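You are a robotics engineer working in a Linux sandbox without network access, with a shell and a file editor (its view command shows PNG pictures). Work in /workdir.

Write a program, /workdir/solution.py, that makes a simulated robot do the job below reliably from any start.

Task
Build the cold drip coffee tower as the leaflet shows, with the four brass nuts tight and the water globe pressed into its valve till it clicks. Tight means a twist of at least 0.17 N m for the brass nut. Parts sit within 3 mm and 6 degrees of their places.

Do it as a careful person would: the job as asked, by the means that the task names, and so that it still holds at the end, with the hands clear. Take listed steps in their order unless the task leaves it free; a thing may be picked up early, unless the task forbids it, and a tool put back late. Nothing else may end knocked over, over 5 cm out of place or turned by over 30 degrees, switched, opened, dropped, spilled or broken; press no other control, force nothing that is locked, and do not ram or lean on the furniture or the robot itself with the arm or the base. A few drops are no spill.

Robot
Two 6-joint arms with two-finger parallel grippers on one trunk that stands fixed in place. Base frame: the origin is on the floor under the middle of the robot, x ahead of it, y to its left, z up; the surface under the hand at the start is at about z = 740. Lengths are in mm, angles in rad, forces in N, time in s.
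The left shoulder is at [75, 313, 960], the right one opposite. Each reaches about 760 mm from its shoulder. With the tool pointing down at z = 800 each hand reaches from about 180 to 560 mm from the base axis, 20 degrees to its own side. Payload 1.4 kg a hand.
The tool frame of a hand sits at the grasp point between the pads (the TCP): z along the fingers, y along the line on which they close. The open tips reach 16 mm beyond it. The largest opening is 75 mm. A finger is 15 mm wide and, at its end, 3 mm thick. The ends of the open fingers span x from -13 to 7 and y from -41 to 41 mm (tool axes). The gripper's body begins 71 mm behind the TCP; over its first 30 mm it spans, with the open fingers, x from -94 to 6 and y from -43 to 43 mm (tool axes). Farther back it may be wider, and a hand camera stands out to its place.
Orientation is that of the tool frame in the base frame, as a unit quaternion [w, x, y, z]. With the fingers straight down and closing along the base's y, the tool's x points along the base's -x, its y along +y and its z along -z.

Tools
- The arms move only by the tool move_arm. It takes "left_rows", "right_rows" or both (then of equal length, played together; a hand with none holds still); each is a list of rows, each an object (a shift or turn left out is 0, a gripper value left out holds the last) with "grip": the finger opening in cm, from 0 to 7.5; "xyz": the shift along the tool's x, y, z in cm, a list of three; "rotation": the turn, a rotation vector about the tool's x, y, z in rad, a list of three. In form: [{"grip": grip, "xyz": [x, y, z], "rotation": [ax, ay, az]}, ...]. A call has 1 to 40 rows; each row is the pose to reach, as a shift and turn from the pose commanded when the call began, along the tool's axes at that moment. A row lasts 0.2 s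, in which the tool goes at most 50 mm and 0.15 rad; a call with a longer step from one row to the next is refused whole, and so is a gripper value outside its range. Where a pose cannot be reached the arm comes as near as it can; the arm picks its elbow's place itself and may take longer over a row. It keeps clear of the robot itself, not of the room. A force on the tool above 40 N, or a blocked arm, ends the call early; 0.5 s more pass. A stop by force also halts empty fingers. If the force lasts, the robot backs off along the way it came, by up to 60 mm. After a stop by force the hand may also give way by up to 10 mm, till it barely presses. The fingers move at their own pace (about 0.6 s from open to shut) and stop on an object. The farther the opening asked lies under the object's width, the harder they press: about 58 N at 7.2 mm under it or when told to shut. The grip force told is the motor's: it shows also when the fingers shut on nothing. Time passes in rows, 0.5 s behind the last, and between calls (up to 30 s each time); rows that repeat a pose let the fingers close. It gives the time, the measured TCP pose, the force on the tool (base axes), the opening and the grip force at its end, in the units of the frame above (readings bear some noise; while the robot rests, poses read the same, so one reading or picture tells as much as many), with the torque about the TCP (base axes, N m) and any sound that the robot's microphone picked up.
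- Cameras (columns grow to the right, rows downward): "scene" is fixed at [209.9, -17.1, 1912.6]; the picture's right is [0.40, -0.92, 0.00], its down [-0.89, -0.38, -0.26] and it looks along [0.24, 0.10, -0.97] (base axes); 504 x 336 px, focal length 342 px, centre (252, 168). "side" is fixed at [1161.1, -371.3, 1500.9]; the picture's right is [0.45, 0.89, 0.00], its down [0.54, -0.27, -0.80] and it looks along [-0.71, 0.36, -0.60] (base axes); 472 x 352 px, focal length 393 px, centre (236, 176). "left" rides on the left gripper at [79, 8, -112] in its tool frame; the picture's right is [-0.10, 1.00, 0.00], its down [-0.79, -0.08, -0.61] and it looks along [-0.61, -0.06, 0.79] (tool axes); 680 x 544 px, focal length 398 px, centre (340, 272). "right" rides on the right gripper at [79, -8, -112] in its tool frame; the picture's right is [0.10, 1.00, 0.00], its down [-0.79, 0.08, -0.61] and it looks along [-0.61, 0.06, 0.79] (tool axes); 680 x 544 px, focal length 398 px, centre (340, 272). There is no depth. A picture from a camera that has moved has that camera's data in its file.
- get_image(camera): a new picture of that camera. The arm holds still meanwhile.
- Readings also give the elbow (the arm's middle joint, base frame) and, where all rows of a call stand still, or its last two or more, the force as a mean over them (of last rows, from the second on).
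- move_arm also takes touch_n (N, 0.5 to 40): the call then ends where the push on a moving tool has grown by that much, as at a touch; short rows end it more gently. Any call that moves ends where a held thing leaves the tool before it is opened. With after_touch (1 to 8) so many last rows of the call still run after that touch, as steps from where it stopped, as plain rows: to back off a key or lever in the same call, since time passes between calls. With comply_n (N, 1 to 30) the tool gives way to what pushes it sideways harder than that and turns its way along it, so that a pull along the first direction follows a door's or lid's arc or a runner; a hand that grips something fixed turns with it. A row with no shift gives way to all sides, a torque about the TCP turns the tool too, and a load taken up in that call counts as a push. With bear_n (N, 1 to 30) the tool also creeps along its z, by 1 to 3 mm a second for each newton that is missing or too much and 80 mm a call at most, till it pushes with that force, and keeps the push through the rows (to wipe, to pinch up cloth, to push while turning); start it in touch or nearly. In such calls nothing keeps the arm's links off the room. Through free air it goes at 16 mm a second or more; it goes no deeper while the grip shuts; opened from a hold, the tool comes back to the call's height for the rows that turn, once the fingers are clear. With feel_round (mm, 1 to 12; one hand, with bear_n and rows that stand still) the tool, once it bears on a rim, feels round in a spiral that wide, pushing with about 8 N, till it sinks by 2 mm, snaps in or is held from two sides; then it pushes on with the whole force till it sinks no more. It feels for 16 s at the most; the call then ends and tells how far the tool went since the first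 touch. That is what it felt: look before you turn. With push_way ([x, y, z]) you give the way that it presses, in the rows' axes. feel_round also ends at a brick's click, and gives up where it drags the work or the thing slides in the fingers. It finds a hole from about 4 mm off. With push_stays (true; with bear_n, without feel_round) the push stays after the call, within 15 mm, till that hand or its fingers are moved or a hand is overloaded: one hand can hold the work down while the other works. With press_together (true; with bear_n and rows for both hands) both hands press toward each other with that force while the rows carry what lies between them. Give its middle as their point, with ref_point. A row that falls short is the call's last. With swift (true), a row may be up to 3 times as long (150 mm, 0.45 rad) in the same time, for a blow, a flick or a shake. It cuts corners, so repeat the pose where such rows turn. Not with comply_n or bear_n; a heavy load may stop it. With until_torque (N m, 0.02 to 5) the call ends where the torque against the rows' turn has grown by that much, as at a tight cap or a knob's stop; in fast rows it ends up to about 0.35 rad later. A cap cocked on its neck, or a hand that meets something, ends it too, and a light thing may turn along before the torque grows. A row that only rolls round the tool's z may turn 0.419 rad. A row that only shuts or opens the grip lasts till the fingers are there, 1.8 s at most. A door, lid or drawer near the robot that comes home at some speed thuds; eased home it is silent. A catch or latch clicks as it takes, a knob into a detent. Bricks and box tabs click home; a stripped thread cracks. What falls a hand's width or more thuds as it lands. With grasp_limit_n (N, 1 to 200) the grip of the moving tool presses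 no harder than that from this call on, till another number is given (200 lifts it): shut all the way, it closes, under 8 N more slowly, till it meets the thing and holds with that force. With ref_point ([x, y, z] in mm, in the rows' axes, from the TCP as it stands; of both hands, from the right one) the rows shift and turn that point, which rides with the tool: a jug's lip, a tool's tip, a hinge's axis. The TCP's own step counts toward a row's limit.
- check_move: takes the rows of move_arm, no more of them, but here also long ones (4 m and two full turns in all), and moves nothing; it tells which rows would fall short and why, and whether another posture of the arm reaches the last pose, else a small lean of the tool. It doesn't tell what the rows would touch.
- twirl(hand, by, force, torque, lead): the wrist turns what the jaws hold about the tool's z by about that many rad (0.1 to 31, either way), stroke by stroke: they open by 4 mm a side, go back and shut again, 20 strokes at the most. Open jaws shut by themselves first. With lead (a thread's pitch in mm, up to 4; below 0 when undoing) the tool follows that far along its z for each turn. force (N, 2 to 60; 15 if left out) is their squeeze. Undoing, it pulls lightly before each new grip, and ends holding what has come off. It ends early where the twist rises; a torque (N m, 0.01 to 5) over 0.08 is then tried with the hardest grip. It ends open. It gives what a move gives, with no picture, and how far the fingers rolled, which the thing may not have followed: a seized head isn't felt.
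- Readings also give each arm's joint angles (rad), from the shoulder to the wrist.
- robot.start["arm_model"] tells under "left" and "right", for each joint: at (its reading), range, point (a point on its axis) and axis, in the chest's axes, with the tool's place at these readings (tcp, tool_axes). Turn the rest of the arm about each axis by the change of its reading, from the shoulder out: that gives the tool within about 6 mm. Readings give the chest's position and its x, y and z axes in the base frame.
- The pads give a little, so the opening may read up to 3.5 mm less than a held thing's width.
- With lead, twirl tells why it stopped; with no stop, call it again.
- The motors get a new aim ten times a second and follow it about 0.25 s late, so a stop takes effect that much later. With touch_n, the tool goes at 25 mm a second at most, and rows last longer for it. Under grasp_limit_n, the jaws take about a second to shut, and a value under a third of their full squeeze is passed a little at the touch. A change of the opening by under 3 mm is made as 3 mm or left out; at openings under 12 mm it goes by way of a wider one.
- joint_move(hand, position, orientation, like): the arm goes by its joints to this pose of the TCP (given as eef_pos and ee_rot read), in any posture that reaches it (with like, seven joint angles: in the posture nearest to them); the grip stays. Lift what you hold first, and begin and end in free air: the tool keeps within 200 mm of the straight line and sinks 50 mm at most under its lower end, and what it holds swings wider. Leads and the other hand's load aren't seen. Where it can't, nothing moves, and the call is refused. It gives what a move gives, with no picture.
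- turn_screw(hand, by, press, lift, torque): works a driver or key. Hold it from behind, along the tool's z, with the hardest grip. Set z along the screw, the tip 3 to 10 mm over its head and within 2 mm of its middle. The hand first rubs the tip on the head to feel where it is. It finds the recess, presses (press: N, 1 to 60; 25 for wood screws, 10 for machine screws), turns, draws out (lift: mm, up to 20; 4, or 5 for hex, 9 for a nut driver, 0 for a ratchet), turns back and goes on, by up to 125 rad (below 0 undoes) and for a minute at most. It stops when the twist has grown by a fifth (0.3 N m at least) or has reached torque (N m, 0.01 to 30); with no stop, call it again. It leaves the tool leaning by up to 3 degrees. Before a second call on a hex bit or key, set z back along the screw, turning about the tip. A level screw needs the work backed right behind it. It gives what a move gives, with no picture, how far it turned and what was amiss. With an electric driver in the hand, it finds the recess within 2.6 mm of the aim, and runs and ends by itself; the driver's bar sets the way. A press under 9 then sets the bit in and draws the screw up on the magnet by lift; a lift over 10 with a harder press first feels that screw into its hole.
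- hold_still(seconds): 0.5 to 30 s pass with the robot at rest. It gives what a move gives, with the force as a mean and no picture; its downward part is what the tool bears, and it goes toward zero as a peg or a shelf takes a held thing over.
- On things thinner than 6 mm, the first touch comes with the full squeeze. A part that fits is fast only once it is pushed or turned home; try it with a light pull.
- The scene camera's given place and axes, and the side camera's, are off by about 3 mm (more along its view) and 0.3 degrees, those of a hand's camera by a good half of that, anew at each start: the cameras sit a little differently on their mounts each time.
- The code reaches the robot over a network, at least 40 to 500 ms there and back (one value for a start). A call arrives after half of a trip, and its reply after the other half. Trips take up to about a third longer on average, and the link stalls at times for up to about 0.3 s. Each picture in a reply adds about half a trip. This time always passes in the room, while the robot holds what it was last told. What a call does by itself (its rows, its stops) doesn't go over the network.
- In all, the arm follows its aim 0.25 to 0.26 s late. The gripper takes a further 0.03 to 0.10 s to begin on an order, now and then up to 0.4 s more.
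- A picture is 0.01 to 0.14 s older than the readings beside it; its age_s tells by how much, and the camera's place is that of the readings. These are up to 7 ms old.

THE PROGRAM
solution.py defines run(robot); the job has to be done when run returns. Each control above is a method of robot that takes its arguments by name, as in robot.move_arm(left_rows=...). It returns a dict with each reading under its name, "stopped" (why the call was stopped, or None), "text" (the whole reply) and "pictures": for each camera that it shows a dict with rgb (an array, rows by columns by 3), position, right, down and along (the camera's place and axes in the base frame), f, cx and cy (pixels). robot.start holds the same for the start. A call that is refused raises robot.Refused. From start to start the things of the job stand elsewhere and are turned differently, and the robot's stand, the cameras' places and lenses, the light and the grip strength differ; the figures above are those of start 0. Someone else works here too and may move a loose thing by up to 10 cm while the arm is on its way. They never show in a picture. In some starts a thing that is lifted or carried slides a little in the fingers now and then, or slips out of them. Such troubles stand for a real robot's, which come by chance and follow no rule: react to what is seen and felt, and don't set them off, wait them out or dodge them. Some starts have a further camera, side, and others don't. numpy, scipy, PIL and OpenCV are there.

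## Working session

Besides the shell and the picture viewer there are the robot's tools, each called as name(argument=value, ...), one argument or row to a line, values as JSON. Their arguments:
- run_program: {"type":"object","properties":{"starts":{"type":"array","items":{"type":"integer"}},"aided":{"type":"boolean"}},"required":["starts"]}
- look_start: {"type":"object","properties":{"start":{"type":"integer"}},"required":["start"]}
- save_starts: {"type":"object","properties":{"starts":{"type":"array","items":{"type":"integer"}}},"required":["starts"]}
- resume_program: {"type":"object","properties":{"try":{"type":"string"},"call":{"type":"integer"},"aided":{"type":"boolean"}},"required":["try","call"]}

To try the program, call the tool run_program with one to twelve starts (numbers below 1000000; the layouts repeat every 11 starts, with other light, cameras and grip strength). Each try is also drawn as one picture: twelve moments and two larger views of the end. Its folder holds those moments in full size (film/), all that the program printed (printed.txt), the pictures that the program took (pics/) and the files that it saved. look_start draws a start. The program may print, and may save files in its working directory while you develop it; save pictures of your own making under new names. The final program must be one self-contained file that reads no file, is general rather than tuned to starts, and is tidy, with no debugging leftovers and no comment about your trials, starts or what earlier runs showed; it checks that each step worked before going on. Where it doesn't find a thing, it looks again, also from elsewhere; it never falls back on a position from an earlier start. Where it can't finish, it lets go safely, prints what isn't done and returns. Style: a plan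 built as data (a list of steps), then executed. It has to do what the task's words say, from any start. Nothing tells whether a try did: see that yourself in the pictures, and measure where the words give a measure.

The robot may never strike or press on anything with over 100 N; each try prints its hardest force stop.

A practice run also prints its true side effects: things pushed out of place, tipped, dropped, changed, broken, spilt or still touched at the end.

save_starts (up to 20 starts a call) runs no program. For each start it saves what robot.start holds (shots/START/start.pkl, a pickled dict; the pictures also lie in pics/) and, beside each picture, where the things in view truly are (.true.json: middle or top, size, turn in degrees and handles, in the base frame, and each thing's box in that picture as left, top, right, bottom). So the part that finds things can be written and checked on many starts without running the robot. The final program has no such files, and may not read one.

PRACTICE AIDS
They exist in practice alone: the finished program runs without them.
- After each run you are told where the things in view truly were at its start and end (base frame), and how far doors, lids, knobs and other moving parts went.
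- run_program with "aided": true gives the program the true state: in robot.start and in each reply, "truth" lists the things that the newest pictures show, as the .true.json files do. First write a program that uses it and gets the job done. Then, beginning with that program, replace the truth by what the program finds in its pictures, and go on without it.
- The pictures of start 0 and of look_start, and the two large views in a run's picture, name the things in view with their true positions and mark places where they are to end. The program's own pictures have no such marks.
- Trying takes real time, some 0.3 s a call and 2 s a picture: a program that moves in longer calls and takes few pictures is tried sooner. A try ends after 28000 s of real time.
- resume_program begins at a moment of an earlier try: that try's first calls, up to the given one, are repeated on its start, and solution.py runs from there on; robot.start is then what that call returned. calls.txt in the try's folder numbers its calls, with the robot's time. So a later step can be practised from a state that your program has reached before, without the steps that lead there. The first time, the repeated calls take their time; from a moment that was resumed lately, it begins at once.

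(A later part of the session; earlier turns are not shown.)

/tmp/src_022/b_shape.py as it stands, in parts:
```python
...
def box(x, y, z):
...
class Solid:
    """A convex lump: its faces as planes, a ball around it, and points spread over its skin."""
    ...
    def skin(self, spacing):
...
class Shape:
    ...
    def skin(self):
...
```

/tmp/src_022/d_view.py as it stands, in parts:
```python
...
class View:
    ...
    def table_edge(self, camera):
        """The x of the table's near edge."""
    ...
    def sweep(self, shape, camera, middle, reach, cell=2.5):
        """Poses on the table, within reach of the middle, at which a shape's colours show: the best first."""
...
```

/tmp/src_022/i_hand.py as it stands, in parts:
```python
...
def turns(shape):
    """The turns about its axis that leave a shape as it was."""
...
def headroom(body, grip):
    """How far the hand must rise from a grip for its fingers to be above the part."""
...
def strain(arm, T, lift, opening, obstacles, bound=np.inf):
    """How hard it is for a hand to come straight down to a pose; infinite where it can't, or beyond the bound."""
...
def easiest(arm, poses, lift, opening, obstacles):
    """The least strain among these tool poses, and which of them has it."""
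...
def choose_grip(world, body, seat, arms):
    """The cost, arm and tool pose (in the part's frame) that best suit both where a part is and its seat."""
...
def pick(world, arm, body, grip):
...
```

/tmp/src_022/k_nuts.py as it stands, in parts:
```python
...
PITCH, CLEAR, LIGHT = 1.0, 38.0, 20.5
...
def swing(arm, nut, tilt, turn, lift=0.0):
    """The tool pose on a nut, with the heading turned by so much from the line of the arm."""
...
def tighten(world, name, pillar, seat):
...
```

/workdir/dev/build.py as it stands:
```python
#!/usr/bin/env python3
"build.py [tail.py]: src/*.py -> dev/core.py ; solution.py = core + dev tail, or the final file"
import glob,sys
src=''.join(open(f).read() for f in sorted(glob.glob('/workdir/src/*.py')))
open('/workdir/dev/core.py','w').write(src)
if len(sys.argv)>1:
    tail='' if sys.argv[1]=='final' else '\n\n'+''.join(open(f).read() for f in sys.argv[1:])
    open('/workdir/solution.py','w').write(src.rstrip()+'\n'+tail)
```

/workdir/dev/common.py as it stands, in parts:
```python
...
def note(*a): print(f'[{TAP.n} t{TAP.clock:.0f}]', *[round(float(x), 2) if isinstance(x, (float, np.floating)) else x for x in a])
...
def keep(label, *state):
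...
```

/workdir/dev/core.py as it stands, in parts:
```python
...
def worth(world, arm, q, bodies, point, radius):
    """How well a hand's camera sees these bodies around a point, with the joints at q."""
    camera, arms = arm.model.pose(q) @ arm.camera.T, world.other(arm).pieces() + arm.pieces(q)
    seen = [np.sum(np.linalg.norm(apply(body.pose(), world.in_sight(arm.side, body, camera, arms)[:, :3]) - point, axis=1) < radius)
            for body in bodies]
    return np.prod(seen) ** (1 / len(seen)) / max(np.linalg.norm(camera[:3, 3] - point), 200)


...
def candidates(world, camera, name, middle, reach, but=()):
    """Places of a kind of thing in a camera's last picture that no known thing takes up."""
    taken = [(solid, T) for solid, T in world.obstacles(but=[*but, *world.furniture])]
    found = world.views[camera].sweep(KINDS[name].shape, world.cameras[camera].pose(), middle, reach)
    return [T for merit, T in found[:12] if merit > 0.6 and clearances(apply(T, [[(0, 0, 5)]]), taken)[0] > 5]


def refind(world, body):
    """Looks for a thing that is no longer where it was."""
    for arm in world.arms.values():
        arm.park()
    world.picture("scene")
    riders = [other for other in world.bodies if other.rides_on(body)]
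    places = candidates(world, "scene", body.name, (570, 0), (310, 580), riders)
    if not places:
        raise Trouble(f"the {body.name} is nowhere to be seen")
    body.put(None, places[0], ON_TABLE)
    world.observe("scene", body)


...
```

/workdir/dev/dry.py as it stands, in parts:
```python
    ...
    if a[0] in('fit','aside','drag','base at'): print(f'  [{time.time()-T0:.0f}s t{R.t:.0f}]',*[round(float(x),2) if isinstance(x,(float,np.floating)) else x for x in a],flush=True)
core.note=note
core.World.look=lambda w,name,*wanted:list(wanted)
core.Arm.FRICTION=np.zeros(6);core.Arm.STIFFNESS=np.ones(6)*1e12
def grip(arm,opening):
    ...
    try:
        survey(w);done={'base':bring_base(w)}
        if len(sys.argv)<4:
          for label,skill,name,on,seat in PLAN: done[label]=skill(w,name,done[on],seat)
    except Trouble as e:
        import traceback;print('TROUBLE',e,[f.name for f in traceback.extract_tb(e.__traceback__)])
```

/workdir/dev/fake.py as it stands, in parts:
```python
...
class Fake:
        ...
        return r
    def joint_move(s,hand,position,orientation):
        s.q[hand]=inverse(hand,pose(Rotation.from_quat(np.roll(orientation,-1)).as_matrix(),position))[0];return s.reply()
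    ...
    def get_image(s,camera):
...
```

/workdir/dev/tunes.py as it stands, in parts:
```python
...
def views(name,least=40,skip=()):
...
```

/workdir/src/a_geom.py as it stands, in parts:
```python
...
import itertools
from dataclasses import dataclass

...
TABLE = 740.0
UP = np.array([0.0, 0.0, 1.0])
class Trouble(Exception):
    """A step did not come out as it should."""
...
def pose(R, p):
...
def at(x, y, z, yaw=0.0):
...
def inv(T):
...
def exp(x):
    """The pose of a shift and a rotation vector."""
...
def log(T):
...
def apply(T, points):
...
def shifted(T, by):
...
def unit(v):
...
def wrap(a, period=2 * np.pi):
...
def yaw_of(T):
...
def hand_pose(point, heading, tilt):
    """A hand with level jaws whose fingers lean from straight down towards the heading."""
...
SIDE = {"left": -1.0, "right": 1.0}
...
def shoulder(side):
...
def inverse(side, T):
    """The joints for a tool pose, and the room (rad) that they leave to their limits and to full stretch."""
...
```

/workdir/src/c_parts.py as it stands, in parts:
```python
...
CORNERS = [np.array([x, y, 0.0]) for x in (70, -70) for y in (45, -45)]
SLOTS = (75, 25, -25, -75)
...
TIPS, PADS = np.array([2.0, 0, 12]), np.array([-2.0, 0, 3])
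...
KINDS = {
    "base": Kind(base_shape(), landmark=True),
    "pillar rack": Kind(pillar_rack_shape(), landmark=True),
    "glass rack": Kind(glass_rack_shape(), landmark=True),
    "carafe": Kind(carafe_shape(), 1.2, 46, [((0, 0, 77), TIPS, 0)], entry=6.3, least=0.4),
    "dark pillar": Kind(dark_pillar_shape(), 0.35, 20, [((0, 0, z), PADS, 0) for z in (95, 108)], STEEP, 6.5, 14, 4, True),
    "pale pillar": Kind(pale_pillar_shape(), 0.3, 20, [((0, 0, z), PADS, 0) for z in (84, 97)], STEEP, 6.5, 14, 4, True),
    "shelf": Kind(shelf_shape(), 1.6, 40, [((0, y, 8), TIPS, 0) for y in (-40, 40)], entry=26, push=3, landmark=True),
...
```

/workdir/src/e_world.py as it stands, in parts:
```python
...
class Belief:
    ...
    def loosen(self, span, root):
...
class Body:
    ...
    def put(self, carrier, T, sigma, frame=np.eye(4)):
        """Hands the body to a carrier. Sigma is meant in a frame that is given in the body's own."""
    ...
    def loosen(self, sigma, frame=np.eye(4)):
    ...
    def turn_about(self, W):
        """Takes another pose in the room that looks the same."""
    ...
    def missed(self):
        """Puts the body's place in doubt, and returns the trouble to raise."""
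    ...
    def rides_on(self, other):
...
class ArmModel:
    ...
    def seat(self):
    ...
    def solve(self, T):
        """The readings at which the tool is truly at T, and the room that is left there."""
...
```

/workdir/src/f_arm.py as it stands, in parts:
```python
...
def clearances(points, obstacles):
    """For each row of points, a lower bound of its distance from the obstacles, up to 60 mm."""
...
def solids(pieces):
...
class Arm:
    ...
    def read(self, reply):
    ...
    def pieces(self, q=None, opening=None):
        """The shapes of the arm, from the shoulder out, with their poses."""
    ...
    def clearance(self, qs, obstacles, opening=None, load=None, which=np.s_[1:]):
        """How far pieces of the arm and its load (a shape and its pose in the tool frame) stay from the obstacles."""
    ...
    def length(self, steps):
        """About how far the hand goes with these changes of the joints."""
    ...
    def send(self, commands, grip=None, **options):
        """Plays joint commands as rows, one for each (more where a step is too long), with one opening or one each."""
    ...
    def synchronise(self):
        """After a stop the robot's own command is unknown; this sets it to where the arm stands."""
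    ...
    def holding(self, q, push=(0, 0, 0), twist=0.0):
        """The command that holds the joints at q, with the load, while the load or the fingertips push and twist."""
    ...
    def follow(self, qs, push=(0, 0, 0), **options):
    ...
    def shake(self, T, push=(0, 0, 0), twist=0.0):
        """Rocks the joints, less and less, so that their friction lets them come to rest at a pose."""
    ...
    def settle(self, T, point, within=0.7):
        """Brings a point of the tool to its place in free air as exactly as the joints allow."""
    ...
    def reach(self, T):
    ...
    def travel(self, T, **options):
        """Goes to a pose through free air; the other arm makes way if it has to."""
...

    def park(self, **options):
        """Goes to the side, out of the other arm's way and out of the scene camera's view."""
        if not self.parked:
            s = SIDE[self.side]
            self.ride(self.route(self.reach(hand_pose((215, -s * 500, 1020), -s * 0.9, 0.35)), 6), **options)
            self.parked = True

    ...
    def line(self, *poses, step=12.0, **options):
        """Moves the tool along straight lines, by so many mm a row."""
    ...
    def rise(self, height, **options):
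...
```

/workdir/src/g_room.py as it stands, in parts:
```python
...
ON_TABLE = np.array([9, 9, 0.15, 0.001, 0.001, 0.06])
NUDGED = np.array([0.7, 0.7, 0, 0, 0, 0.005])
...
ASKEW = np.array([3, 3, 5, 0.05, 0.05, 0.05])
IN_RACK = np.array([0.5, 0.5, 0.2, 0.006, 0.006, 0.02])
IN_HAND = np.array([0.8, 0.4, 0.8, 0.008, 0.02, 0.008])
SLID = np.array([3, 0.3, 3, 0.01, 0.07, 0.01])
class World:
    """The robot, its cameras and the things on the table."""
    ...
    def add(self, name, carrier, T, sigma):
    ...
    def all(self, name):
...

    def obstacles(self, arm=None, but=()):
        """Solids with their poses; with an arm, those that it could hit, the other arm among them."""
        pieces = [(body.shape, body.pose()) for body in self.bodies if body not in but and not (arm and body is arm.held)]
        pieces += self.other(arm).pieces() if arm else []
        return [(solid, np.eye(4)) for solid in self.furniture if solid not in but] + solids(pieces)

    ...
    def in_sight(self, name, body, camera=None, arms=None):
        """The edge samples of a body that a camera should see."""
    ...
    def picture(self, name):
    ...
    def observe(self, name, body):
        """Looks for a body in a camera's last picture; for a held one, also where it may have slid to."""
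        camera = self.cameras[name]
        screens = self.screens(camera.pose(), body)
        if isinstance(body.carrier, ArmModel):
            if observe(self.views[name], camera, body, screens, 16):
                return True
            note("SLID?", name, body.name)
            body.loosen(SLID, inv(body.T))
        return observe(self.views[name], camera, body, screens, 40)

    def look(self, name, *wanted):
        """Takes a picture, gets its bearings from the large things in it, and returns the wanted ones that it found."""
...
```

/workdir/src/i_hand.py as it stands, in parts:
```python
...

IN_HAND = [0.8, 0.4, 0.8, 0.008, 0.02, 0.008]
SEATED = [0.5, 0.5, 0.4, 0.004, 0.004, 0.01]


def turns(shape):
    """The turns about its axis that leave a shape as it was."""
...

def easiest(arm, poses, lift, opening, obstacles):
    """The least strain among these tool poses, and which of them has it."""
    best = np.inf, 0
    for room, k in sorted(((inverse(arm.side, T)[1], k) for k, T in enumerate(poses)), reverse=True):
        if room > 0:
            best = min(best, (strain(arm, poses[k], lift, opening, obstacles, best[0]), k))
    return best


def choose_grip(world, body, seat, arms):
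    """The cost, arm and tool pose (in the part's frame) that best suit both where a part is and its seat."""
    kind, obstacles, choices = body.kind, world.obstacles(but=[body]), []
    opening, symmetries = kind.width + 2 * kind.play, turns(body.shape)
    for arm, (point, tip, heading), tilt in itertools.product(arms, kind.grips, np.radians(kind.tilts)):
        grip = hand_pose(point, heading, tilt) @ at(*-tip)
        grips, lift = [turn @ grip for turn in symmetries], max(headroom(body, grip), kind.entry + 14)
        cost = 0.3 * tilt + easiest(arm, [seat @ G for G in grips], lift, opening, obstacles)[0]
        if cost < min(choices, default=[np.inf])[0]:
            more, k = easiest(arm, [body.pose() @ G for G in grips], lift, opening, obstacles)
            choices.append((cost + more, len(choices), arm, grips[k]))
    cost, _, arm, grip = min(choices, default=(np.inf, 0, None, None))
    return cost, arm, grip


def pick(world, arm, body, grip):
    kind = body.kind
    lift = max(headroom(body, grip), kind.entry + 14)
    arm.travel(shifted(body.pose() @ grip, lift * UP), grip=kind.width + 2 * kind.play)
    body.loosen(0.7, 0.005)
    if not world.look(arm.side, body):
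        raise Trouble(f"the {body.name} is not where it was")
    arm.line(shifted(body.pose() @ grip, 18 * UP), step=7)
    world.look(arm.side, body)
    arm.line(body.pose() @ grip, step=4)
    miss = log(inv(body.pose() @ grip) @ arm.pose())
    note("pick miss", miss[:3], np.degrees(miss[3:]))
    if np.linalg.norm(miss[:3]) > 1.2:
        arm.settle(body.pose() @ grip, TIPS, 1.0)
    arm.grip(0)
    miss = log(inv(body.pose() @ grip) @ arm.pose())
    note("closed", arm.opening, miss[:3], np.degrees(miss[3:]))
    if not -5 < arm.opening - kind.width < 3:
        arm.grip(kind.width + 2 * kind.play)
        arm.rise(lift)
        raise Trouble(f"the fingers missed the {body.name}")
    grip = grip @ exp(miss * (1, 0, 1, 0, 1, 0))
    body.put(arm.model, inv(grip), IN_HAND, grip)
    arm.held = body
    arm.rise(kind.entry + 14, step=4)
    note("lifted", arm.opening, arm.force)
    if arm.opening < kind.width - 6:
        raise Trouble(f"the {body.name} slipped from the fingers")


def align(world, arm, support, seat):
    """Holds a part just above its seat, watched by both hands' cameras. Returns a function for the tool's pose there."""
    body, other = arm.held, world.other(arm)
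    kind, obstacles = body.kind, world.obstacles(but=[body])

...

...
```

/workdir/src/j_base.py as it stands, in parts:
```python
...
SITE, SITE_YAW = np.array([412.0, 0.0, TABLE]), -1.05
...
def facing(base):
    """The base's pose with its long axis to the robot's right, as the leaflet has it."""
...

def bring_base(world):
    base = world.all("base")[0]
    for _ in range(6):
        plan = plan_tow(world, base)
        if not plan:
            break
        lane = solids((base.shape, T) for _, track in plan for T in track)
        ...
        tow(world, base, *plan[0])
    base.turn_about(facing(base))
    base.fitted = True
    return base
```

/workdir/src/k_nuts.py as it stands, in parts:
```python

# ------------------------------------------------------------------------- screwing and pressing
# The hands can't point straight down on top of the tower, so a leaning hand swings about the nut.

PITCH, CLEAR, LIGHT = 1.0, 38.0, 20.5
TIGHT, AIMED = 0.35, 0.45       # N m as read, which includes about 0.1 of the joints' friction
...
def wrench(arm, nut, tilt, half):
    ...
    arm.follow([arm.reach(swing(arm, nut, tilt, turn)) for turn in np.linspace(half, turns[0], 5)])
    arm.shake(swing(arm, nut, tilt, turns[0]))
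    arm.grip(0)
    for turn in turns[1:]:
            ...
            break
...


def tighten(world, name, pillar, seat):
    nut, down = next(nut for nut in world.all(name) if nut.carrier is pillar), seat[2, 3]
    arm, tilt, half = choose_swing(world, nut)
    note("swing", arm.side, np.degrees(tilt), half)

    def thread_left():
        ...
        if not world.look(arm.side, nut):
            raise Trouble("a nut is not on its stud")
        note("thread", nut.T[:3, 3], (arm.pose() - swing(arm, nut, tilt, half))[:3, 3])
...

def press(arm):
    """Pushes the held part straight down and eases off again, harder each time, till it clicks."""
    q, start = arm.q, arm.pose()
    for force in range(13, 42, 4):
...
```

```bash
cd /workdir && cat > src/h_find.py <<'E'


# ---------------------------------------------------------------------------- finding things

LOOSE = ["base", "pillar rack", "glass rack", "shelf", "shelf", "carafe", "lid", "filter", "nut", "nut", "nut", "nut"]
RACKS = {"pillar rack": [(name, (x, y, 19)) for name, y in (("dark pillar", -25), ("pale pillar", 25)) for x in SLOTS],
         "glass rack": [("cup", (-85, 0, 40)), ("valve", (-5, 0, 40)), ("globe", (80, 0, 40))]}


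def apart(A, B):
    return np.linalg.norm(A[:2, 3] - B[:2, 3])


def worth(world, arm, q, bodies, point, radius):
    """How well a hand's camera sees these bodies around a point, with the joints at q."""
    camera, arms = arm.model.pose(q) @ arm.camera.T, world.other(arm).pieces() + arm.pieces(q)
    seen = [np.sum(np.linalg.norm(apply(body.pose(), world.in_sight(arm.side, body, camera, arms)[:, :3]) - point, axis=1) < radius)
            for body in bodies]
    return np.prod(np.add(seen, 1.0) ** (1 / max(len(seen), 1))) / max(np.linalg.norm(camera[:3, 3] - point), 200)


def face(world, arm, bodies, point=None, radius=200, avoid=(), anew=False):
    """Brings a hand's camera to where it sees these bodies well. Returns whether there is such a place."""
    point = apply(bodies[0].pose(), bodies[0].shape.skin().mean(0)) if point is None else point
    obstacles, lens = world.obstacles(arm) + list(avoid), world.views[arm.side]
    radial = np.arctan2(*(point - shoulder(arm.side))[1::-1])
    rng, choices = np.random.default_rng(world.mishaps), []
    for k in range(1200):
        T = hand_pose((0, 0, 0), radial + rng.uniform(-0.9, 0.9), rng.uniform(0, 1.3))
        ray = unit(np.r_[(rng.uniform((140, 70), (540, 200)) - lens.centre) / lens.f, 1])
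        T = shifted(T, point - apply(T @ arm.camera.T, ray * rng.uniform(220, 400)))
        q, room = arm.model.solve(T)
        if room > 0.15 and T[0, 3] > 200 and arm.length(q - arm.q) > 120 * anew and arm.clearance([q], obstacles)[0] > 52:
            choices.append((worth(world, arm, q, bodies, point, radius) / (1 + np.linalg.norm(q - arm.q) / 6), k, T))
            if len(choices) == 25:
                break
    stay = not anew and arm.clearance([arm.q], obstacles)[0] > 35
    if choices and not (stay and worth(world, arm, arm.q, bodies, point, radius) > 0.8 * max(choices)[0]):
        arm.travel(max(choices)[2])
    return bool(choices)


def nearest_arm(world, point):
    """The nearer arm of those that are free."""
    return min(world.arms.values(), key=lambda arm: (arm.held is not None, np.linalg.norm(point - shoulder(arm.side))))


def lookouts(world, near):
    """Takes pictures of the table, from above and then with the hands around a place, and yields each camera's name."""
    world.park()
    for name in sorted(set(world.cameras) - set(SIDE)):
        world.picture(name)
        yield name
    for spot in sorted(box((380, 580), (-420, -140, 140, 420), (TABLE,)), key=lambda spot: np.linalg.norm(spot - near)):
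        arm = nearest_arm(world, spot)
        if face(world, arm, [], spot, anew=True):
            world.look(arm.side)
            yield arm.side


def candidates(world, camera, name, but=()):
    """Places of a kind of thing in a camera's last picture that no known thing takes up."""
    taken = world.obstacles(but=[*but, *world.furniture])
    found = world.views[camera].sweep(KINDS[name].shape, world.cameras[camera].pose(), (570, 0), (310, 580))
    return [T for merit, T in found[:12] if merit > 0.6 and clearances(apply(T, [[(0, 0, 5)]]), taken)[0] > 5]


def guesses(world, body):
    """Where a missed thing may be, the likeliest first: each a carrier, a pose on it, and that pose's spread."""
    last, riders = body.pose(), [other for other in world.bodies if other.rides_on(body)]
    unmoved = [(body.carrier, body.T, ASKEW if body.carrier else ON_TABLE)]
    for camera in lookouts(world, last[:3, 3]):
        places = candidates(world, camera, body.name, riders) if body.shape.paints else []
        places = [(None, T, ON_TABLE) for T in sorted(places, key=lambda T: apart(T, last))[:2]]
        yield from unmoved + places if body.carrier else places + unmoved
        unmoved = []


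def refind(world, body):
    """Finds a missed thing again and makes sure of it from close by."""
    last = body.carrier, body.T
    for guess in guesses(world, body):
        body.put(*guess)
        note("guess", body.name, body.pose()[:3, 3])
        for anew in (False, True):
            arm = nearest_arm(world, body.pose()[:3, 3])
            if face(world, arm, [body], anew=anew) and world.look(arm.side, body):
                body.doubted = False
                return
    body.put(*last, ASKEW)
    raise Trouble(f"the {body.name} is nowhere to be seen")


def take_stock(world):
    """Follows up the things that are missed, or that the scene camera shows to have been moved on the table."""
    world.park()
    world.picture("scene")
    for body in world.bodies:
        if body.carrier is None and not any(other.carrier is body for other in world.bodies) and body.name not in RACKS:
            away = min((apart(T, body.pose()) for T in candidates(world, "scene", body.name, [body])), default=0)
            body.doubted |= 18 < away < 130
        elif body.carrier is None and any(other.doubted and other.rides_on(body) for other in world.bodies):
            body.loosen(ON_TABLE)
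            world.observe("scene", body)
    for body in world.bodies:
        if body.doubted:
            refind(world, body)


def survey(world):
    """Finds everything on the table."""
    unknown = Solid(box((280, 1000), (-600, 600), (TABLE, TABLE + 175)))
    world.furniture[2:] = [unknown]
    missing = list((Counter(LOOSE) - Counter(body.name for body in world.bodies)).elements())
    for camera in lookouts(world, SITE):
        for name in list(missing):
            for T in candidates(world, camera, name)[:1]:
                body = world.add(name, None, T, ON_TABLE)
                for part, spot in RACKS.get(name, ()):
                    world.add(part, body, at(*spot), IN_RACK)
                world.observe(camera, body)
                missing.remove(name)
        if not missing:
            break
    else:
        raise Trouble(f"a {missing[0]} is nowhere to be seen")
    world.edge = world.views["scene"].table_edge(world.cameras["scene"].pose())
    behind = max(apply(shelf.pose(), shelf.shape.skin())[:, 0].max() for shelf in world.all("shelf")) + 15
    leaflet = np.vstack([box((behind, 1100), (80, 600), (TABLE,)), box((behind + 90, 1100), (80, 600), (1050,))])
    world.furniture[2:] = [Solid(leaflet)]


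def calibrate(world):
    """Lets each hand learn its errors from a few views."""
    for side, names in (("left", ("base", "pillar rack", "shelf")), ("right", ("base", "glass rack", "lid"))):
        arm = world.arms[side]
        for name in names:
            face(world, arm, world.all(name)[:1])
            world.look(side, *[body for body in world.bodies if not body.kind.landmark and len(world.in_sight(side, body)) > 30])
        arm.park()
    take_stock(world)
E
python3 - <<'E'
def sub(f,a,b,n=1):
    s=open(f).read(); assert s.count(a)>=1,(f,a); open(f,'w').write(s.replace(a,b) if n==0 else s.replace(a,b,n))
sub('src/a_geom.py','from dataclasses','from collections import Counter\nfrom dataclasses')
sub('src/g_room.py','''    def obstacles(self, arm=None''','''    def park(self):
        for arm in sorted(self.arms.values(), key=lambda arm: -arm.pose()[2, 3]):
            arm.park()

    def obstacles(self, arm=None''')
sub('src/f_arm.py','''    def park(self, **options):''','''    def park(self):''')
sub('src/f_arm.py','''-s * 0.9, 0.35)), 6), **options)''','''-s * 0.9, 0.35)), 6))''')
f='src/i_hand.py'
sub(f,'''IN_HAND = [0.8, 0.4, 0.8, 0.008, 0.02, 0.008]
SEATED = [0.5, 0.5, 0.4, 0.004, 0.004, 0.01]


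''','')
sub(f,'''def easiest(arm, poses, lift, opening, obstacles):
    """The least strain among these tool poses, and which of them has it."""
    best = np.inf, 0
    for room, k in sorted(((inverse(arm.side, T)[1], k) for k, T in enumerate(poses)), reverse=True):
        if room > 0:
            best = min(best, (strain(arm, poses[k], lift, opening, obstacles, best[0]), k))
    return best
''','''def easiest(arm, poses, lift, opening, obstacles, pressing=False):
    """The least strain among these tool poses, and which of them has it. For pressing, the wrist should give little."""
    best, solutions = (np.inf, 0), [inverse(arm.side, T) for T in poses]
    for k in sorted(range(len(poses)), key=lambda k: -solutions[k][1]):
        q, room = solutions[k]
        if room > 0:
            give = np.abs(arm.give(q, TIPS, 120 * UP)).max() if pressing else 0
            best = min(best, (give + strain(arm, poses[k], lift, opening, obstacles, best[0] - give), k))
    return best
''')
sub(f,'''        cost = 0.3 * tilt + easiest(arm, [seat @ G for G in grips], lift, opening, obstacles)[0]
''','''        cost = 0.3 * tilt + 0.4 * sum(side == arm.side and np.allclose(G[2], grip[2]) for side, G in body.tried)
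        cost += easiest(arm, [seat @ G for G in grips], lift, opening, obstacles, kind.snaps)[0]
''')
sub(f,'''    arm.travel(shifted(body.pose() @ grip, lift * UP), grip=kind.width + 2 * kind.play)
    body.loosen(0.7, 0.005)
    if not world.look(arm.side, body):
        raise Trouble(f"the {body.name} is not where it was")
''','''    body.tried.append((arm.side, grip))
    arm.travel(shifted(body.pose() @ grip, lift * UP), grip=kind.width + 2 * kind.play)
    body.loosen(NUDGED)
    if not world.look(arm.side, body):
        raise body.missed()
''')
sub(f,'''        raise Trouble(f"the fingers missed the {body.name}")
    grip = grip @ exp(miss * (1, 0, 1, 0, 1, 0))
''','''        raise body.missed()
    grip, body.home = grip @ exp(miss * (1, 0, 1, 0, 1, 0)), (body.carrier, body.T)
''')
sub(f,'''    if arm.opening < kind.width - 6:
        raise Trouble(f"the {body.name} slipped from the fingers")
''','')
s=open(f).read()
a=s.index('def align('); 
s=s[:a]+'''def watch(world, arm, support, seat):
    """Looks at the held part and at its support with both hands' cameras. Returns how far the part is off its seat."""
    body, other = arm.held, world.other(arm)
    seen = world.look(other.side, support, body) if support else []
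    seen += world.look(arm.side, *filter(None, (support, body)))
    if support and support not in seen and not support.kind.landmark:
        raise support.missed()
    if body not in seen:
        raise Trouble(f"the {body.name} can't be made out in the hand")
    return log(inv(placed(support, seat)) @ body.pose())


def placed(support, seat):
    return support.pose() @ seat if support else seat


def align(world, arm, support, seat):
    """Holds a part just above its seat. Returns a function that gives the tool's pose for a height over the seat."""
    body, other = arm.held, world.other(arm)
    kind, foot = body.kind, body.shape.skin()[:, 2].min() * UP

    def goal(height=0.0):
        return shifted(placed(support, seat) @ inv(body.T), height * UP)

    symmetries = turns(body.shape)
    poses = [goal() @ body.T @ turn @ inv(body.T) for turn in symmetries]
    lift = max(headroom(body, inv(body.T)), kind.entry + 14)
    cost, k = easiest(arm, poses, lift, kind.width + 2 * kind.play, world.obstacles(but=[body]), kind.snaps)
    if cost == np.inf:
        put_back(world, arm)
        raise Trouble(f"the {body.name} can't be set in as it is held")
    body.turn_about(body.pose() @ inv(symmetries[k]))
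    arm.travel(goal(kind.entry + 14))
    body.loosen(0.4 * IN_HAND, inv(body.T))
    seen = world.look(arm.side, *filter(None, (support, body)))
    if support:
        point = apply(support.pose() @ seat, foot + kind.entry * UP)
        radius = max(55, kind.width * 2) + cdist([point], apply(support.pose(), support.shape.skin())).min()
        face(world, other, [body, support], point, radius, solids(arm.pieces(arm.reach(goal()))))
        if support not in seen + world.look(other.side, support, body):
            raise support.missed()
    arm.line(goal(kind.entry + 5), step=4)
    arm.settle(goal(kind.entry + 5), apply(body.T, foot))
    if support:
        miss = watch(world, arm, support, seat)
        note("aligned", miss[:3], np.degrees(miss[3:]))
        if np.hypot(*(miss[:2] + np.cross(miss[3:], foot)[:2])) > 1.0:
            arm.settle(goal(kind.entry + 5), apply(body.T, foot))
    return goal


def lower(arm, goal):
    """Lowers the held part into its seat, rocking it where it sticks. Returns how far it stays above."""
    kind = arm.held.kind

    def gap():
        miss = log(inv(goal() @ arm.held.T) @ arm.held.pose())
        note("gap", miss[:3], np.degrees(miss[3:]), arm.force)
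        return miss[2]

    arm.line(goal(), step=2.5)
    for force in kind.push * np.array([0.5, 1, 1, 1.5, 1.5]):
        before = gap()
        arm.shake(goal(max(before - 2, 0)), -force * UP)
        if gap() < 1.2 or (force >= kind.push and gap() > before - 0.4):
            break
    least = gap()
    arm.send([arm.holding(arm.q)] * 2)
    return min(least, gap())


def press(arm):
    """Pushes the held part straight down and eases off again, harder each time. Returns whether it clicked."""
    q, start = arm.q, arm.pose()
    for force in range(16, 45, 4):
        ramp = np.linspace(arm.holding(q), arm.holding(q, -force * UP), force // 4 + 2)
        reply = arm.send([*ramp, ramp[-1], ramp[-1], *ramp[::-1]])
        note("press", force, arm.force, arm.torque, (arm.pose() - start)[:3, 3], np.degrees(log(inv(start) @ arm.pose())[3:]), arm.opening, reply.get("heard"), arm.give(q, TIPS, -force * UP))
        if reply["stopped"]:
            arm.synchronise()
            arm.follow([q])
        if any(sound in reply.get("heard", "") for sound in ("snap", "click")):
            return True
    return False


def release(arm, support, seat):
    body = arm.held
    lift = headroom(body, inv(body.T))
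    body.put(support, seat, SEATED if support else ON_TABLE / 4)
    arm.held = None
    arm.grip(body.kind.width + 2 * body.kind.play)
    arm.rise(lift, step=6)


def seated(body, support, seat):
    miss = log(inv(seat) @ body.T)
    return body.carrier is support and np.linalg.norm(miss[:3]) < 3 and np.linalg.norm(miss[3:]) < 0.09


def place(world, arm, support, seat):
    """Sets the held part into its seat, lets go, and looks whether it is there."""
    body, kind = arm.held, arm.held.kind
    goal, slack = align(world, arm, support, seat), min(3, 0.65 * kind.entry)
    stuck = lower(arm, goal) > slack
    if stuck and support:
        body.loosen(SLID / 2, inv(body.T))
        stuck = watch(world, arm, support, seat)[2] > slack
    if stuck and support or kind.snaps and not press(arm):
        arm.rise(kind.entry + 8, step=4)
        raise Trouble(f"the {body.name} does not go home")
    release(arm, support, seat)
    body.fitted = kind.snaps
    body.loosen(2.5 * SEATED * (1, 1, 2 if support else 0, 1, 1, 1))
    if not world.look(arm.side, body) + (world.look(world.other(arm).side, body) if support else []):
        raise body.missed()
    miss = log(inv(seat) @ body.T)
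    note("placed", body.name, miss[:3], np.degrees(miss[3:]))


def put_back(world, arm):
    """Returns the held part to where it was taken from."""
    carrier, T = arm.held.home
    note("put back")
    arm.travel(shifted(placed(carrier, T) @ inv(arm.held.T), (arm.held.kind.entry + 14) * UP))
    goal = align(world, arm, carrier, T)
    lower(arm, goal)
    release(arm, carrier, T)


def fetch(world, bodies, seat):
    """Picks up the one of these parts that is easiest to bring to a seat. Returns the arm that holds it."""
    bodies = sorted(bodies, key=lambda body: apart(body.pose(), seat))[:2]
    (cost, arm, grip), body = min(((choose_grip(world, body, seat, world.arms.values()), body) for body in bodies),
                                  key=lambda choice: choice[0][0])
    if cost == np.inf:
        raise Trouble(f"no grip takes the {body.name} to its place")
    note("fit", body.name, arm.side, cost, np.degrees(np.arccos(-grip[2, 2])))
    pick(world, arm, body, grip)
    return arm


def fit(world, name, support, seat):
    """Brings a part into its seat on the support, going on from wherever a mishap has left it."""
    loose = [body for body in world.all(name) if not body.fitted]
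    body = next((body for body in world.all(name) if body.carrier is support and apart(body.T, seat) < 30), None)
    if not (body and (body.fitted or seated(body, support, seat) and not body.kind.snaps)):
        arm = next((arm for arm in world.arms.values() if arm.held), None)
        arm = arm or fetch(world, [body] if body else loose, support.pose() @ seat)
        body = arm.held
        place(world, arm, support, seat)
        if not (body.fitted or seated(body, support, seat)):
            raise Trouble(f"the {name} sits askew")
    body.fitted = True
    return body
'''
open(f,'w').write(s)
f='src/k_nuts.py'
s=open(f).read(); s=s[:s.index('\n\ndef press(')]; open(f,'w').write(s)
sub(f,'# ------------------------------------------------------------------------- screwing and pressing','# ---------------------------------------------------------------------------------- the nuts')
sub(f,'''def tighten(world, name, pillar, seat):
    nut, down = next(nut for nut in world.all(name) if nut.carrier is pillar), seat[2, 3]
''','''def screw(world, name, pillar, seat):
    """Sets a nut on a pillar's stud and turns it till it is tight."""
    nut, down = fit(world, name, pillar, shifted(seat, THREAD * UP)), seat[2, 3]
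''')
sub(f,'PITCH, CLEAR, LIGHT = 1.0, 38.0, 20.5','PITCH, THREAD = 1.0, 6.4\nCLEAR, LIGHT = 38.0, 20.5       # openings')
sub(f,'''            raise Trouble("a nut is not on its stud")''','''            raise nut.missed()''')
sub(f,'''    arm.shake(swing(arm, nut, tilt, turns[0]))
''','''    note("free", (arm.torque - np.cross(arm.pose()[:3, :3] @ TIPS, arm.force) / 1000)[2])
    arm.shake(swing(arm, nut, tilt, turns[0]))
''')
sub('src/j_base.py','''def bring_base(world):
    base = world.all("base")[0]
''','''def bring_base(world):
    base = world.all("base")[0]
    for arm in world.arms.values():
        if arm.held:
            put_back(world, arm)
''')
sub('src/j_base.py','''    base.turn_about(facing(base))
    base.fitted = True
''','''    base.turn_about(facing(base))
''')
sub('src/h_find.py','''    last, riders = body.pose(), [other''','''    last, riders = body.pose(), [other''')
sub('src/h_find.py','''        body.put(*guess)
''','''        body.put(*guess)
        body.fitted &= body.carrier is last[0]
''')
E
cat > src/z_plan.py <<'E'


# ---------------------------------------------------------------------------------- the plan
# A step is a label and a skill; for a part, also its kind, the label of what it sits on, and its seat there.

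PLAN = [
    ("survey", survey),
    ("calibration", calibrate),
    ("base", bring_base),
    ("carafe", fit, "carafe", "base", at(0, 0, 24)),
    *[(f"dark pillar {k + 1}", fit, "dark pillar", "base", at(*CORNERS[k] + 24 * UP)) for k in (0, 2, 1, 3)],
    ("lower shelf", fit, "shelf", "base", at(0, 0, 144)),
    ("cup", fit, "cup", "lower shelf", at(0, 0, 12)),
    ("filter", fit, "filter", "cup", at(0, 0, 4)),
    *[(f"pale pillar {k}", fit, "pale pillar", f"dark pillar {k}", at(0, 0, 132)) for k in (1, 3, 2, 4)],
    ("upper shelf", fit, "shelf", "base", at(0, 0, 266)),
    *[(f"nut {k}", screw, "nut", f"pale pillar {k}", at(0, 0, 122)) for k in (1, 2, 3, 4)],
    ("valve", fit, "valve", "upper shelf", at(0, 0, 12)),
    ("globe", fit, "globe", "valve", at(0, 0, 26.5)),
    ("lid", fit, "lid", "globe", at(0, 0, 76.5)),
    ("hands clear", World.park),
]
ATTEMPTS = 6


def carry_out(world, done, label, skill, name=None, support=None, seat=None):
    """Does a step; after a mishap it takes stock and tries again. Returns whether the step is done."""
    for attempt in range(ATTEMPTS):
        try:
            if attempt and "survey" in done:
                take_stock(world)
            done[label] = skill(world, name, done[support], seat) if name else skill(world)
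            keep(label, world, done)
            return True
        except (Trouble, world.robot.Refused, np.linalg.LinAlgError) as trouble:
            print(f"{label}: {trouble}")
            world.mishaps += 1
            mishap(world)
    return False


def let_go(world):
    """Puts down what is held and takes the hands away."""
    for arm in world.arms.values():
        with contextlib.suppress(Trouble, world.robot.Refused):
            if arm.held:
                put_back(world, arm)
        with contextlib.suppress(Trouble, world.robot.Refused):
            arm.park()


def run(robot):
    world, done = World(robot), {}
    if all(carry_out(world, done, *step) for step in PLAN):
        print("The tower is built.")
    else:
        let_go(world)
        print("Not done:", ", ".join(label for label, *_ in PLAN if label not in done))
E
cat >> dev/common.py <<'E'
def mishap(world):
    traceback.print_exc(limit=-4, file=sys.stdout); keep('mishap', world, {})
    for c in world.cameras:
        r = TAP.get_image(camera=c)
    note('TRUTH', [(t['name'], np.round(t['centre']).tolist()) for t in r.get('truth', [])] if 0 else '')
E
cat > dev/x9.py <<'E'
_run = run
@guarded
def run(robot): _run(robot)
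E
grep -n "def keep\|def mishap" src/*.py dev/common.py
```

```text
dev/common.py:56:def keep(label, *state):
dev/common.py:60:def mishap(world):
```

```bash
cd /workdir && python3 - <<'E'
def sub(f,a,b,n=1):
    s=open(f).read(); assert s.count(a)>=1,(f,a); open(f,'w').write(s.replace(a,b) if n==0 else s.replace(a,b,n))
f='src/i_hand.py'
sub(f,'''    if support and support not in seen and not support.kind.landmark:
        raise support.missed()
''','')
sub(f,'''def align(world, arm, support, seat):''','''def orient(world, arm, seat):
    """Chooses the easiest of the like ways in which the held part fits a seat. Returns whether there is any."""
    body, kind, symmetries = arm.held, arm.held.kind, turns(arm.held.shape)
    lift = max(headroom(body, inv(body.T)), kind.entry + 14)
    cost, k = easiest(arm, [seat @ turn @ inv(body.T) for turn in symmetries], lift, kind.width + 2 * kind.play,
                      world.obstacles(but=[body]), kind.snaps)
    body.turn_about(body.pose() @ inv(symmetries[k]))
    return cost < np.inf


def align(world, arm, support, seat):''')
s=open(f).read(); a=s.index('    symmetries = turns(body.shape)\n    poses = [goal()'); b=s.index('    arm.travel(goal(kind.entry + 14))'); open(f,'w').write(s[:a]+s[b:])
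sub(f,'''    body, kind = arm.held, arm.held.kind
    goal, slack''','''    body, kind = arm.held, arm.held.kind
    if not orient(world, arm, placed(support, seat)):
        put_back(world, arm)
        raise Trouble(f"the {body.name} can't be set in as it is held")
    goal, slack''')
sub(f,'''    arm.travel(shifted(placed(carrier, T) @ inv(arm.held.T), (arm.held.kind.entry + 14) * UP))
    goal = align(world, arm, carrier, T)
    lower(arm, goal)
''','''    orient(world, arm, placed(carrier, T))
    lower(arm, align(world, arm, carrier, T))
''')
sub(f,'''if body.carrier is support and apart(body.T, seat) < 30), None)''','''if body.carrier is support and apart(body.T, seat) < 40), None)''')
f='src/h_find.py'
sub(f,'return np.linalg.norm(A[:2, 3] - B[:2, 3])','return np.linalg.norm(A[:3, 3] - B[:3, 3])')
sub(f,'''        body.fitted &= body.carrier is last[0]
''','')
sub(f,'''                body.doubted = False
''','''                body.doubted, body.fitted = False, body.fitted and body.carrier is last[0]
''')
sub(f,'''        places = [(None, T, ON_TABLE) for T in sorted(places, key=lambda T: apart(T, last))[:2]]
''','''        places = [(None, at(*T[:3, 3], yaw_of(last) + wrap(yaw_of(inv(last) @ T), body.shape.period or 1e-6)), ON_TABLE)
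                  for T in sorted(places, key=lambda T: apart(T, last))[:2]]
''')
sub(f,'''moved on the table."""
''','''moved on the table."""
    for arm in world.arms.values():
        if arm.held:
            arm.grip(0)
''')
sub('src/g_room.py','''        if isinstance(body.carrier, ArmModel):
            if observe(self.views[name], camera, body, screens, 16):
                return True
            note("SLID?", name, body.name)
            body.loosen(SLID, inv(body.T))
        return observe(self.views[name], camera, body, screens, 40)
''','''        held, before = isinstance(body.carrier, ArmModel), self.belief.P.copy()
        found = observe(self.views[name], camera, body, screens, 20 if held else 40)
        if held and not found:
            body.loosen(SLID, inv(body.T))
            found = observe(self.views[name], camera, body, screens, 40)
            note("SLID?", name, body.name, bool(found))
        self.belief.P = self.belief.P if found else before
        return found
''')
sub('dev/common.py','''    note('TRUTH', [(t['name'], np.round(t['centre']).tolist()) for t in r.get('truth', [])] if 0 else '')
''','''    note('MISHAP')
''')
sub('dev/dry.py',"        survey(w);done={'base':bring_base(w)}\n        if len(sys.argv)<4:\n          for label,skill,name,on,seat in PLAN: done[label]=skill(w,name,done[on],seat)\n","        done={}\n        for step in PLAN:\n            if not carry_out(w,done,*step): break\n")
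sub('dev/dry.py',"core.note=note\n","core.note=note;core.keep=lambda *a:0\ndef mishap(w): raise\ncore.mishap=mishap\ncore.press=lambda arm:print('   give',arm.give(arm.q,TIPS,-30*UP)) or True\ncore.wrench=lambda *a:1\n")
E
grep -h -E "^      (left|right) (dark pillar|pale pillar|cup|filter|shelf|globe|valve|lid|nut|carafe) " runs/016_start0/out.txt runs/019_start0/out.txt runs/022_start0/out.txt | awk '{for(i=1;i<=NF;i++) if($i ~ /^s[0-9]+$/) print substr($i,2)}' | sort -n | awk '{a[NR]=$1} END{print NR,a[int(NR*.5)],a[int(NR*.9)],a[int(NR*.97)],a[int(NR*.99)],a[NR]}'
cd dev; export OMP_NUM_THREADS=1 OPENBLAS_NUM_THREADS=1; python3 build.py; (timeout 560 python3 dry.py 0 > /tmp/d0.txt 2>&1 & timeout 560 python3 dry.py 8 > /tmp/d8.txt 2>&1; wait); cat /tmp/d0.txt /tmp/d8.txt
```

```text
443 1 3 7 10 25
start 0
Traceback (most recent call last):
  File "/workdir/dev/dry.py", line 29, in <module>
    if not carry_out(w,done,*step): break
           ~~~~~~~~~^^^^^^^^^^^^^^
  File "/workdir/dev/core.py", line 1801, in carry_out
    done[label] = skill(world, name, done[support], seat) if name else skill(world)
                                                                       ~~~~~^^^^^^^
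  File "/workdir/dev/core.py", line 1269, in survey
    for camera in lookouts(world, SITE):
                  ~~~~~~~~^^^^^^^^^^^^^
  File "/workdir/dev/core.py", line 1200, in lookouts
    world.park()
    ~~~~~~~~~~^^
  File "/workdir/dev/core.py", line 1099, in park
    arm.park()
    ~~~~~~~~^^
  File "/workdir/dev/core.py", line 1015, in park
    self.ride(self.route(self.reach(hand_pose((215, -s * 500, 1020), -s * 0.9, 0.35)), 6))
    ~~~~~~~~~^^^^^^^^^^^^^^^^^^^^^^^^^^^^^^^^^^^^^^^^^^^^^^^^^^^^^^^^^^^^^^^^^^^^^^^^^^^^^
  File "/workdir/dev/core.py", line 1021, in ride
    self.synchronise()
    ~~~~~~~~~~~~~~~~^^
  File "/workdir/dev/core.py", line 952, in synchronise
    self.world.call("joint_move", hand=self.side, position=T[:3, 3].tolist(), like=np.insert(self.q, 2, 0).tolist(),
    ~~~~~~~~~~~~~~~^^^^^^^^^^^^^^^^^^^^^^^^^^^^^^^^^^^^^^^^^^^^^^^^^^^^^^^^^^^^^^^^^^^^^^^^^^^^^^^^^^^^^^^^^^^^^^^^^
  File "/workdir/dev/core.py", line 1080, in call
    reply = getattr(self.robot, name)(**arguments)
TypeError: Fake.joint_move() got an unexpected keyword argument 'like'
start 8
Traceback (most recent call last):
  File "/workdir/dev/dry.py", line 29, in <module>
    if not carry_out(w,done,*step): break
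           ~~~~~~~~~^^^^^^^^^^^^^^
  File "/workdir/dev/core.py", line 1801, in carry_out
    done[label] = skill(world, name, done[support], seat) if name else skill(world)
                                                                       ~~~~~^^^^^^^
  File "/workdir/dev/core.py", line 1269, in survey
    for camera in lookouts(world, SITE):
                  ~~~~~~~~^^^^^^^^^^^^^
  File "/workdir/dev/core.py", line 1200, in lookouts
    world.park()
    ~~~~~~~~~~^^
  File "/workdir/dev/core.py", line 1099, in park
    arm.park()
    ~~~~~~~~^^
  File "/workdir/dev/core.py", line 1015, in park
    self.ride(self.route(self.reach(hand_pose((215, -s * 500, 1020), -s * 0.9, 0.35)), 6))
    ~~~~~~~~~^^^^^^^^^^^^^^^^^^^^^^^^^^^^^^^^^^^^^^^^^^^^^^^^^^^^^^^^^^^^^^^^^^^^^^^^^^^^^
  File "/workdir/dev/core.py", line 1021, in ride
    self.synchronise()
    ~~~~~~~~~~~~~~~~^^
  File "/workdir/dev/core.py", line 952, in synchronise
    self.world.call("joint_move", hand=self.side, position=T[:3, 3].tolist(), like=np.insert(self.q, 2, 0).tolist(),
    ~~~~~~~~~~~~~~~^^^^^^^^^^^^^^^^^^^^^^^^^^^^^^^^^^^^^^^^^^^^^^^^^^^^^^^^^^^^^^^^^^^^^^^^^^^^^^^^^^^^^^^^^^^^^^^^^
  File "/workdir/dev/core.py", line 1080, in call
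    reply = getattr(self.robot, name)(**arguments)
TypeError: Fake.joint_move() got an unexpected keyword argument 'like'
```

```bash
cd /workdir/dev; sed -i 's/def joint_move(s,hand,position,orientation)/def joint_move(s,hand,position,orientation,like)/' fake.py; export OMP_NUM_THREADS=1 OPENBLAS_NUM_THREADS=1; sed -i 's/^core.Arm.FRICTION=np.zeros(6);core.Arm.STIFFNESS=np.ones(6)\*1e12/core.Arm.FRICTION=np.zeros(6);core.Arm.holding=lambda a,q,push=0,twist=0:q/' dry.py; sed -i 's/core.wrench=lambda \*a:1/core.wrench=lambda *a:1/' dry.py; (timeout 560 python3 dry.py 0 > /tmp/d0.txt 2>&1 & timeout 560 python3 dry.py 8 > /tmp/d8.txt 2>&1; wait); cat /tmp/d0.txt /tmp/d8.txt
```

```text
start 0
  [6s t40] aside left 0.26 [334. 130. 740.] 16.0
  [9s t68] aside right 0.27 [ 374. -250.  740.] 16.0
  [12s t104] aside left 0.24 [374. 480. 740.] 16.0
  tow [-70. -45.] right 0.44 [504.  12.] -82 -> [420.   7.] -45 14s
  [14s t138] fit carafe right 0.3 23.0
  [19s t171] fit dark pillar left 0.48 37.0
  [21s t217] fit dark pillar left 0.33 23.0
  [23s t248] fit dark pillar left 0.46 37.0
  [25s t293] fit dark pillar left 0.34 23.0
  [27s t326] fit shelf left 0.41 37.0
  [29s t357] fit cup right 0.56 58.0
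  [30s t400] fit filter right 0.41 44.0
  [31s t434] fit pale pillar left 0.58 51.0
  [33s t477] fit pale pillar left 0.43 30.0
  [34s t510] fit pale pillar left 0.56 51.0
  [36s t546] fit pale pillar left 0.42 30.0
  [37s t578] fit shelf left 0.45 37.0
  [39s t611] fit nut right 0.68 44.0
  [45s t787] fit nut right 0.52 30.0
  [47s t927] fit nut left 0.45 30.0
  [49s t1072] fit nut right 0.58 44.0
  [51s t1237] fit valve right 0.9 65.0
  [54s t1284] fit globe right 2.58 65.0
   give [0.    0.165 0.131 0.329 0.287 0.   ]
  [55s t1315] fit lid right 0.71 52.0
start 8
  [10s t49] aside left 1.1 [470. 460. 740.] 16.0
  [13s t79] aside right 0.36 [ 550. -310.  740.] 37.0
  [15s t109] aside right 0.3 [ 500. -410.  740.] 23.0
  [17s t139] aside left 0.35 [520. 520. 740.] 37.0
  tow [-70. -45.] right 0.34 [669.  10.] -65 -> [485.  41.] -41 20s
  tow [ 70. -45.] left 0.32 [485.  41.] -41 -> [453.  12.] -69 20s
  [21s t171] fit carafe right 0.34 37.0
  [25s t204] fit dark pillar left 0.7 44.0
  [27s t252] fit dark pillar left 0.49 23.0
  [31s t290] fit dark pillar left 0.49 37.0
  [33s t337] fit dark pillar left 0.45 23.0
  [35s t367] fit shelf left 0.71 44.0
  [38s t403] fit cup right 0.58 65.0
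  [39s t447] fit filter right 0.51 44.0
  [40s t482] fit pale pillar left 0.85 58.0
  [42s t524] fit pale pillar left 0.68 37.0
  [43s t558] fit pale pillar left 0.62 51.0
  [45s t592] fit pale pillar left 0.57 37.0
  [46s t624] fit shelf left 0.66 37.0
  [49s t660] fit nut right 0.55 44.0
  [51s t836] fit nut right 0.41 37.0
  [52s t980] fit nut left 0.41 44.0
  [53s t1135] fit nut left 0.41 37.0
  [55s t1282] fit valve right 1.31 65.0
  [56s t1329] fit globe right 2.96 80.0
   give [0.    0.172 0.132 0.31  0.277 0.   ]
  [58s t1362] fit lid right 0.98 56.0
```

```bash
cd /workdir && python3 dev/build.py dev/common.py dev/x9.py && python3 -c "import ast;ast.parse(open('solution.py').read())"
```

```text
(no output)
```

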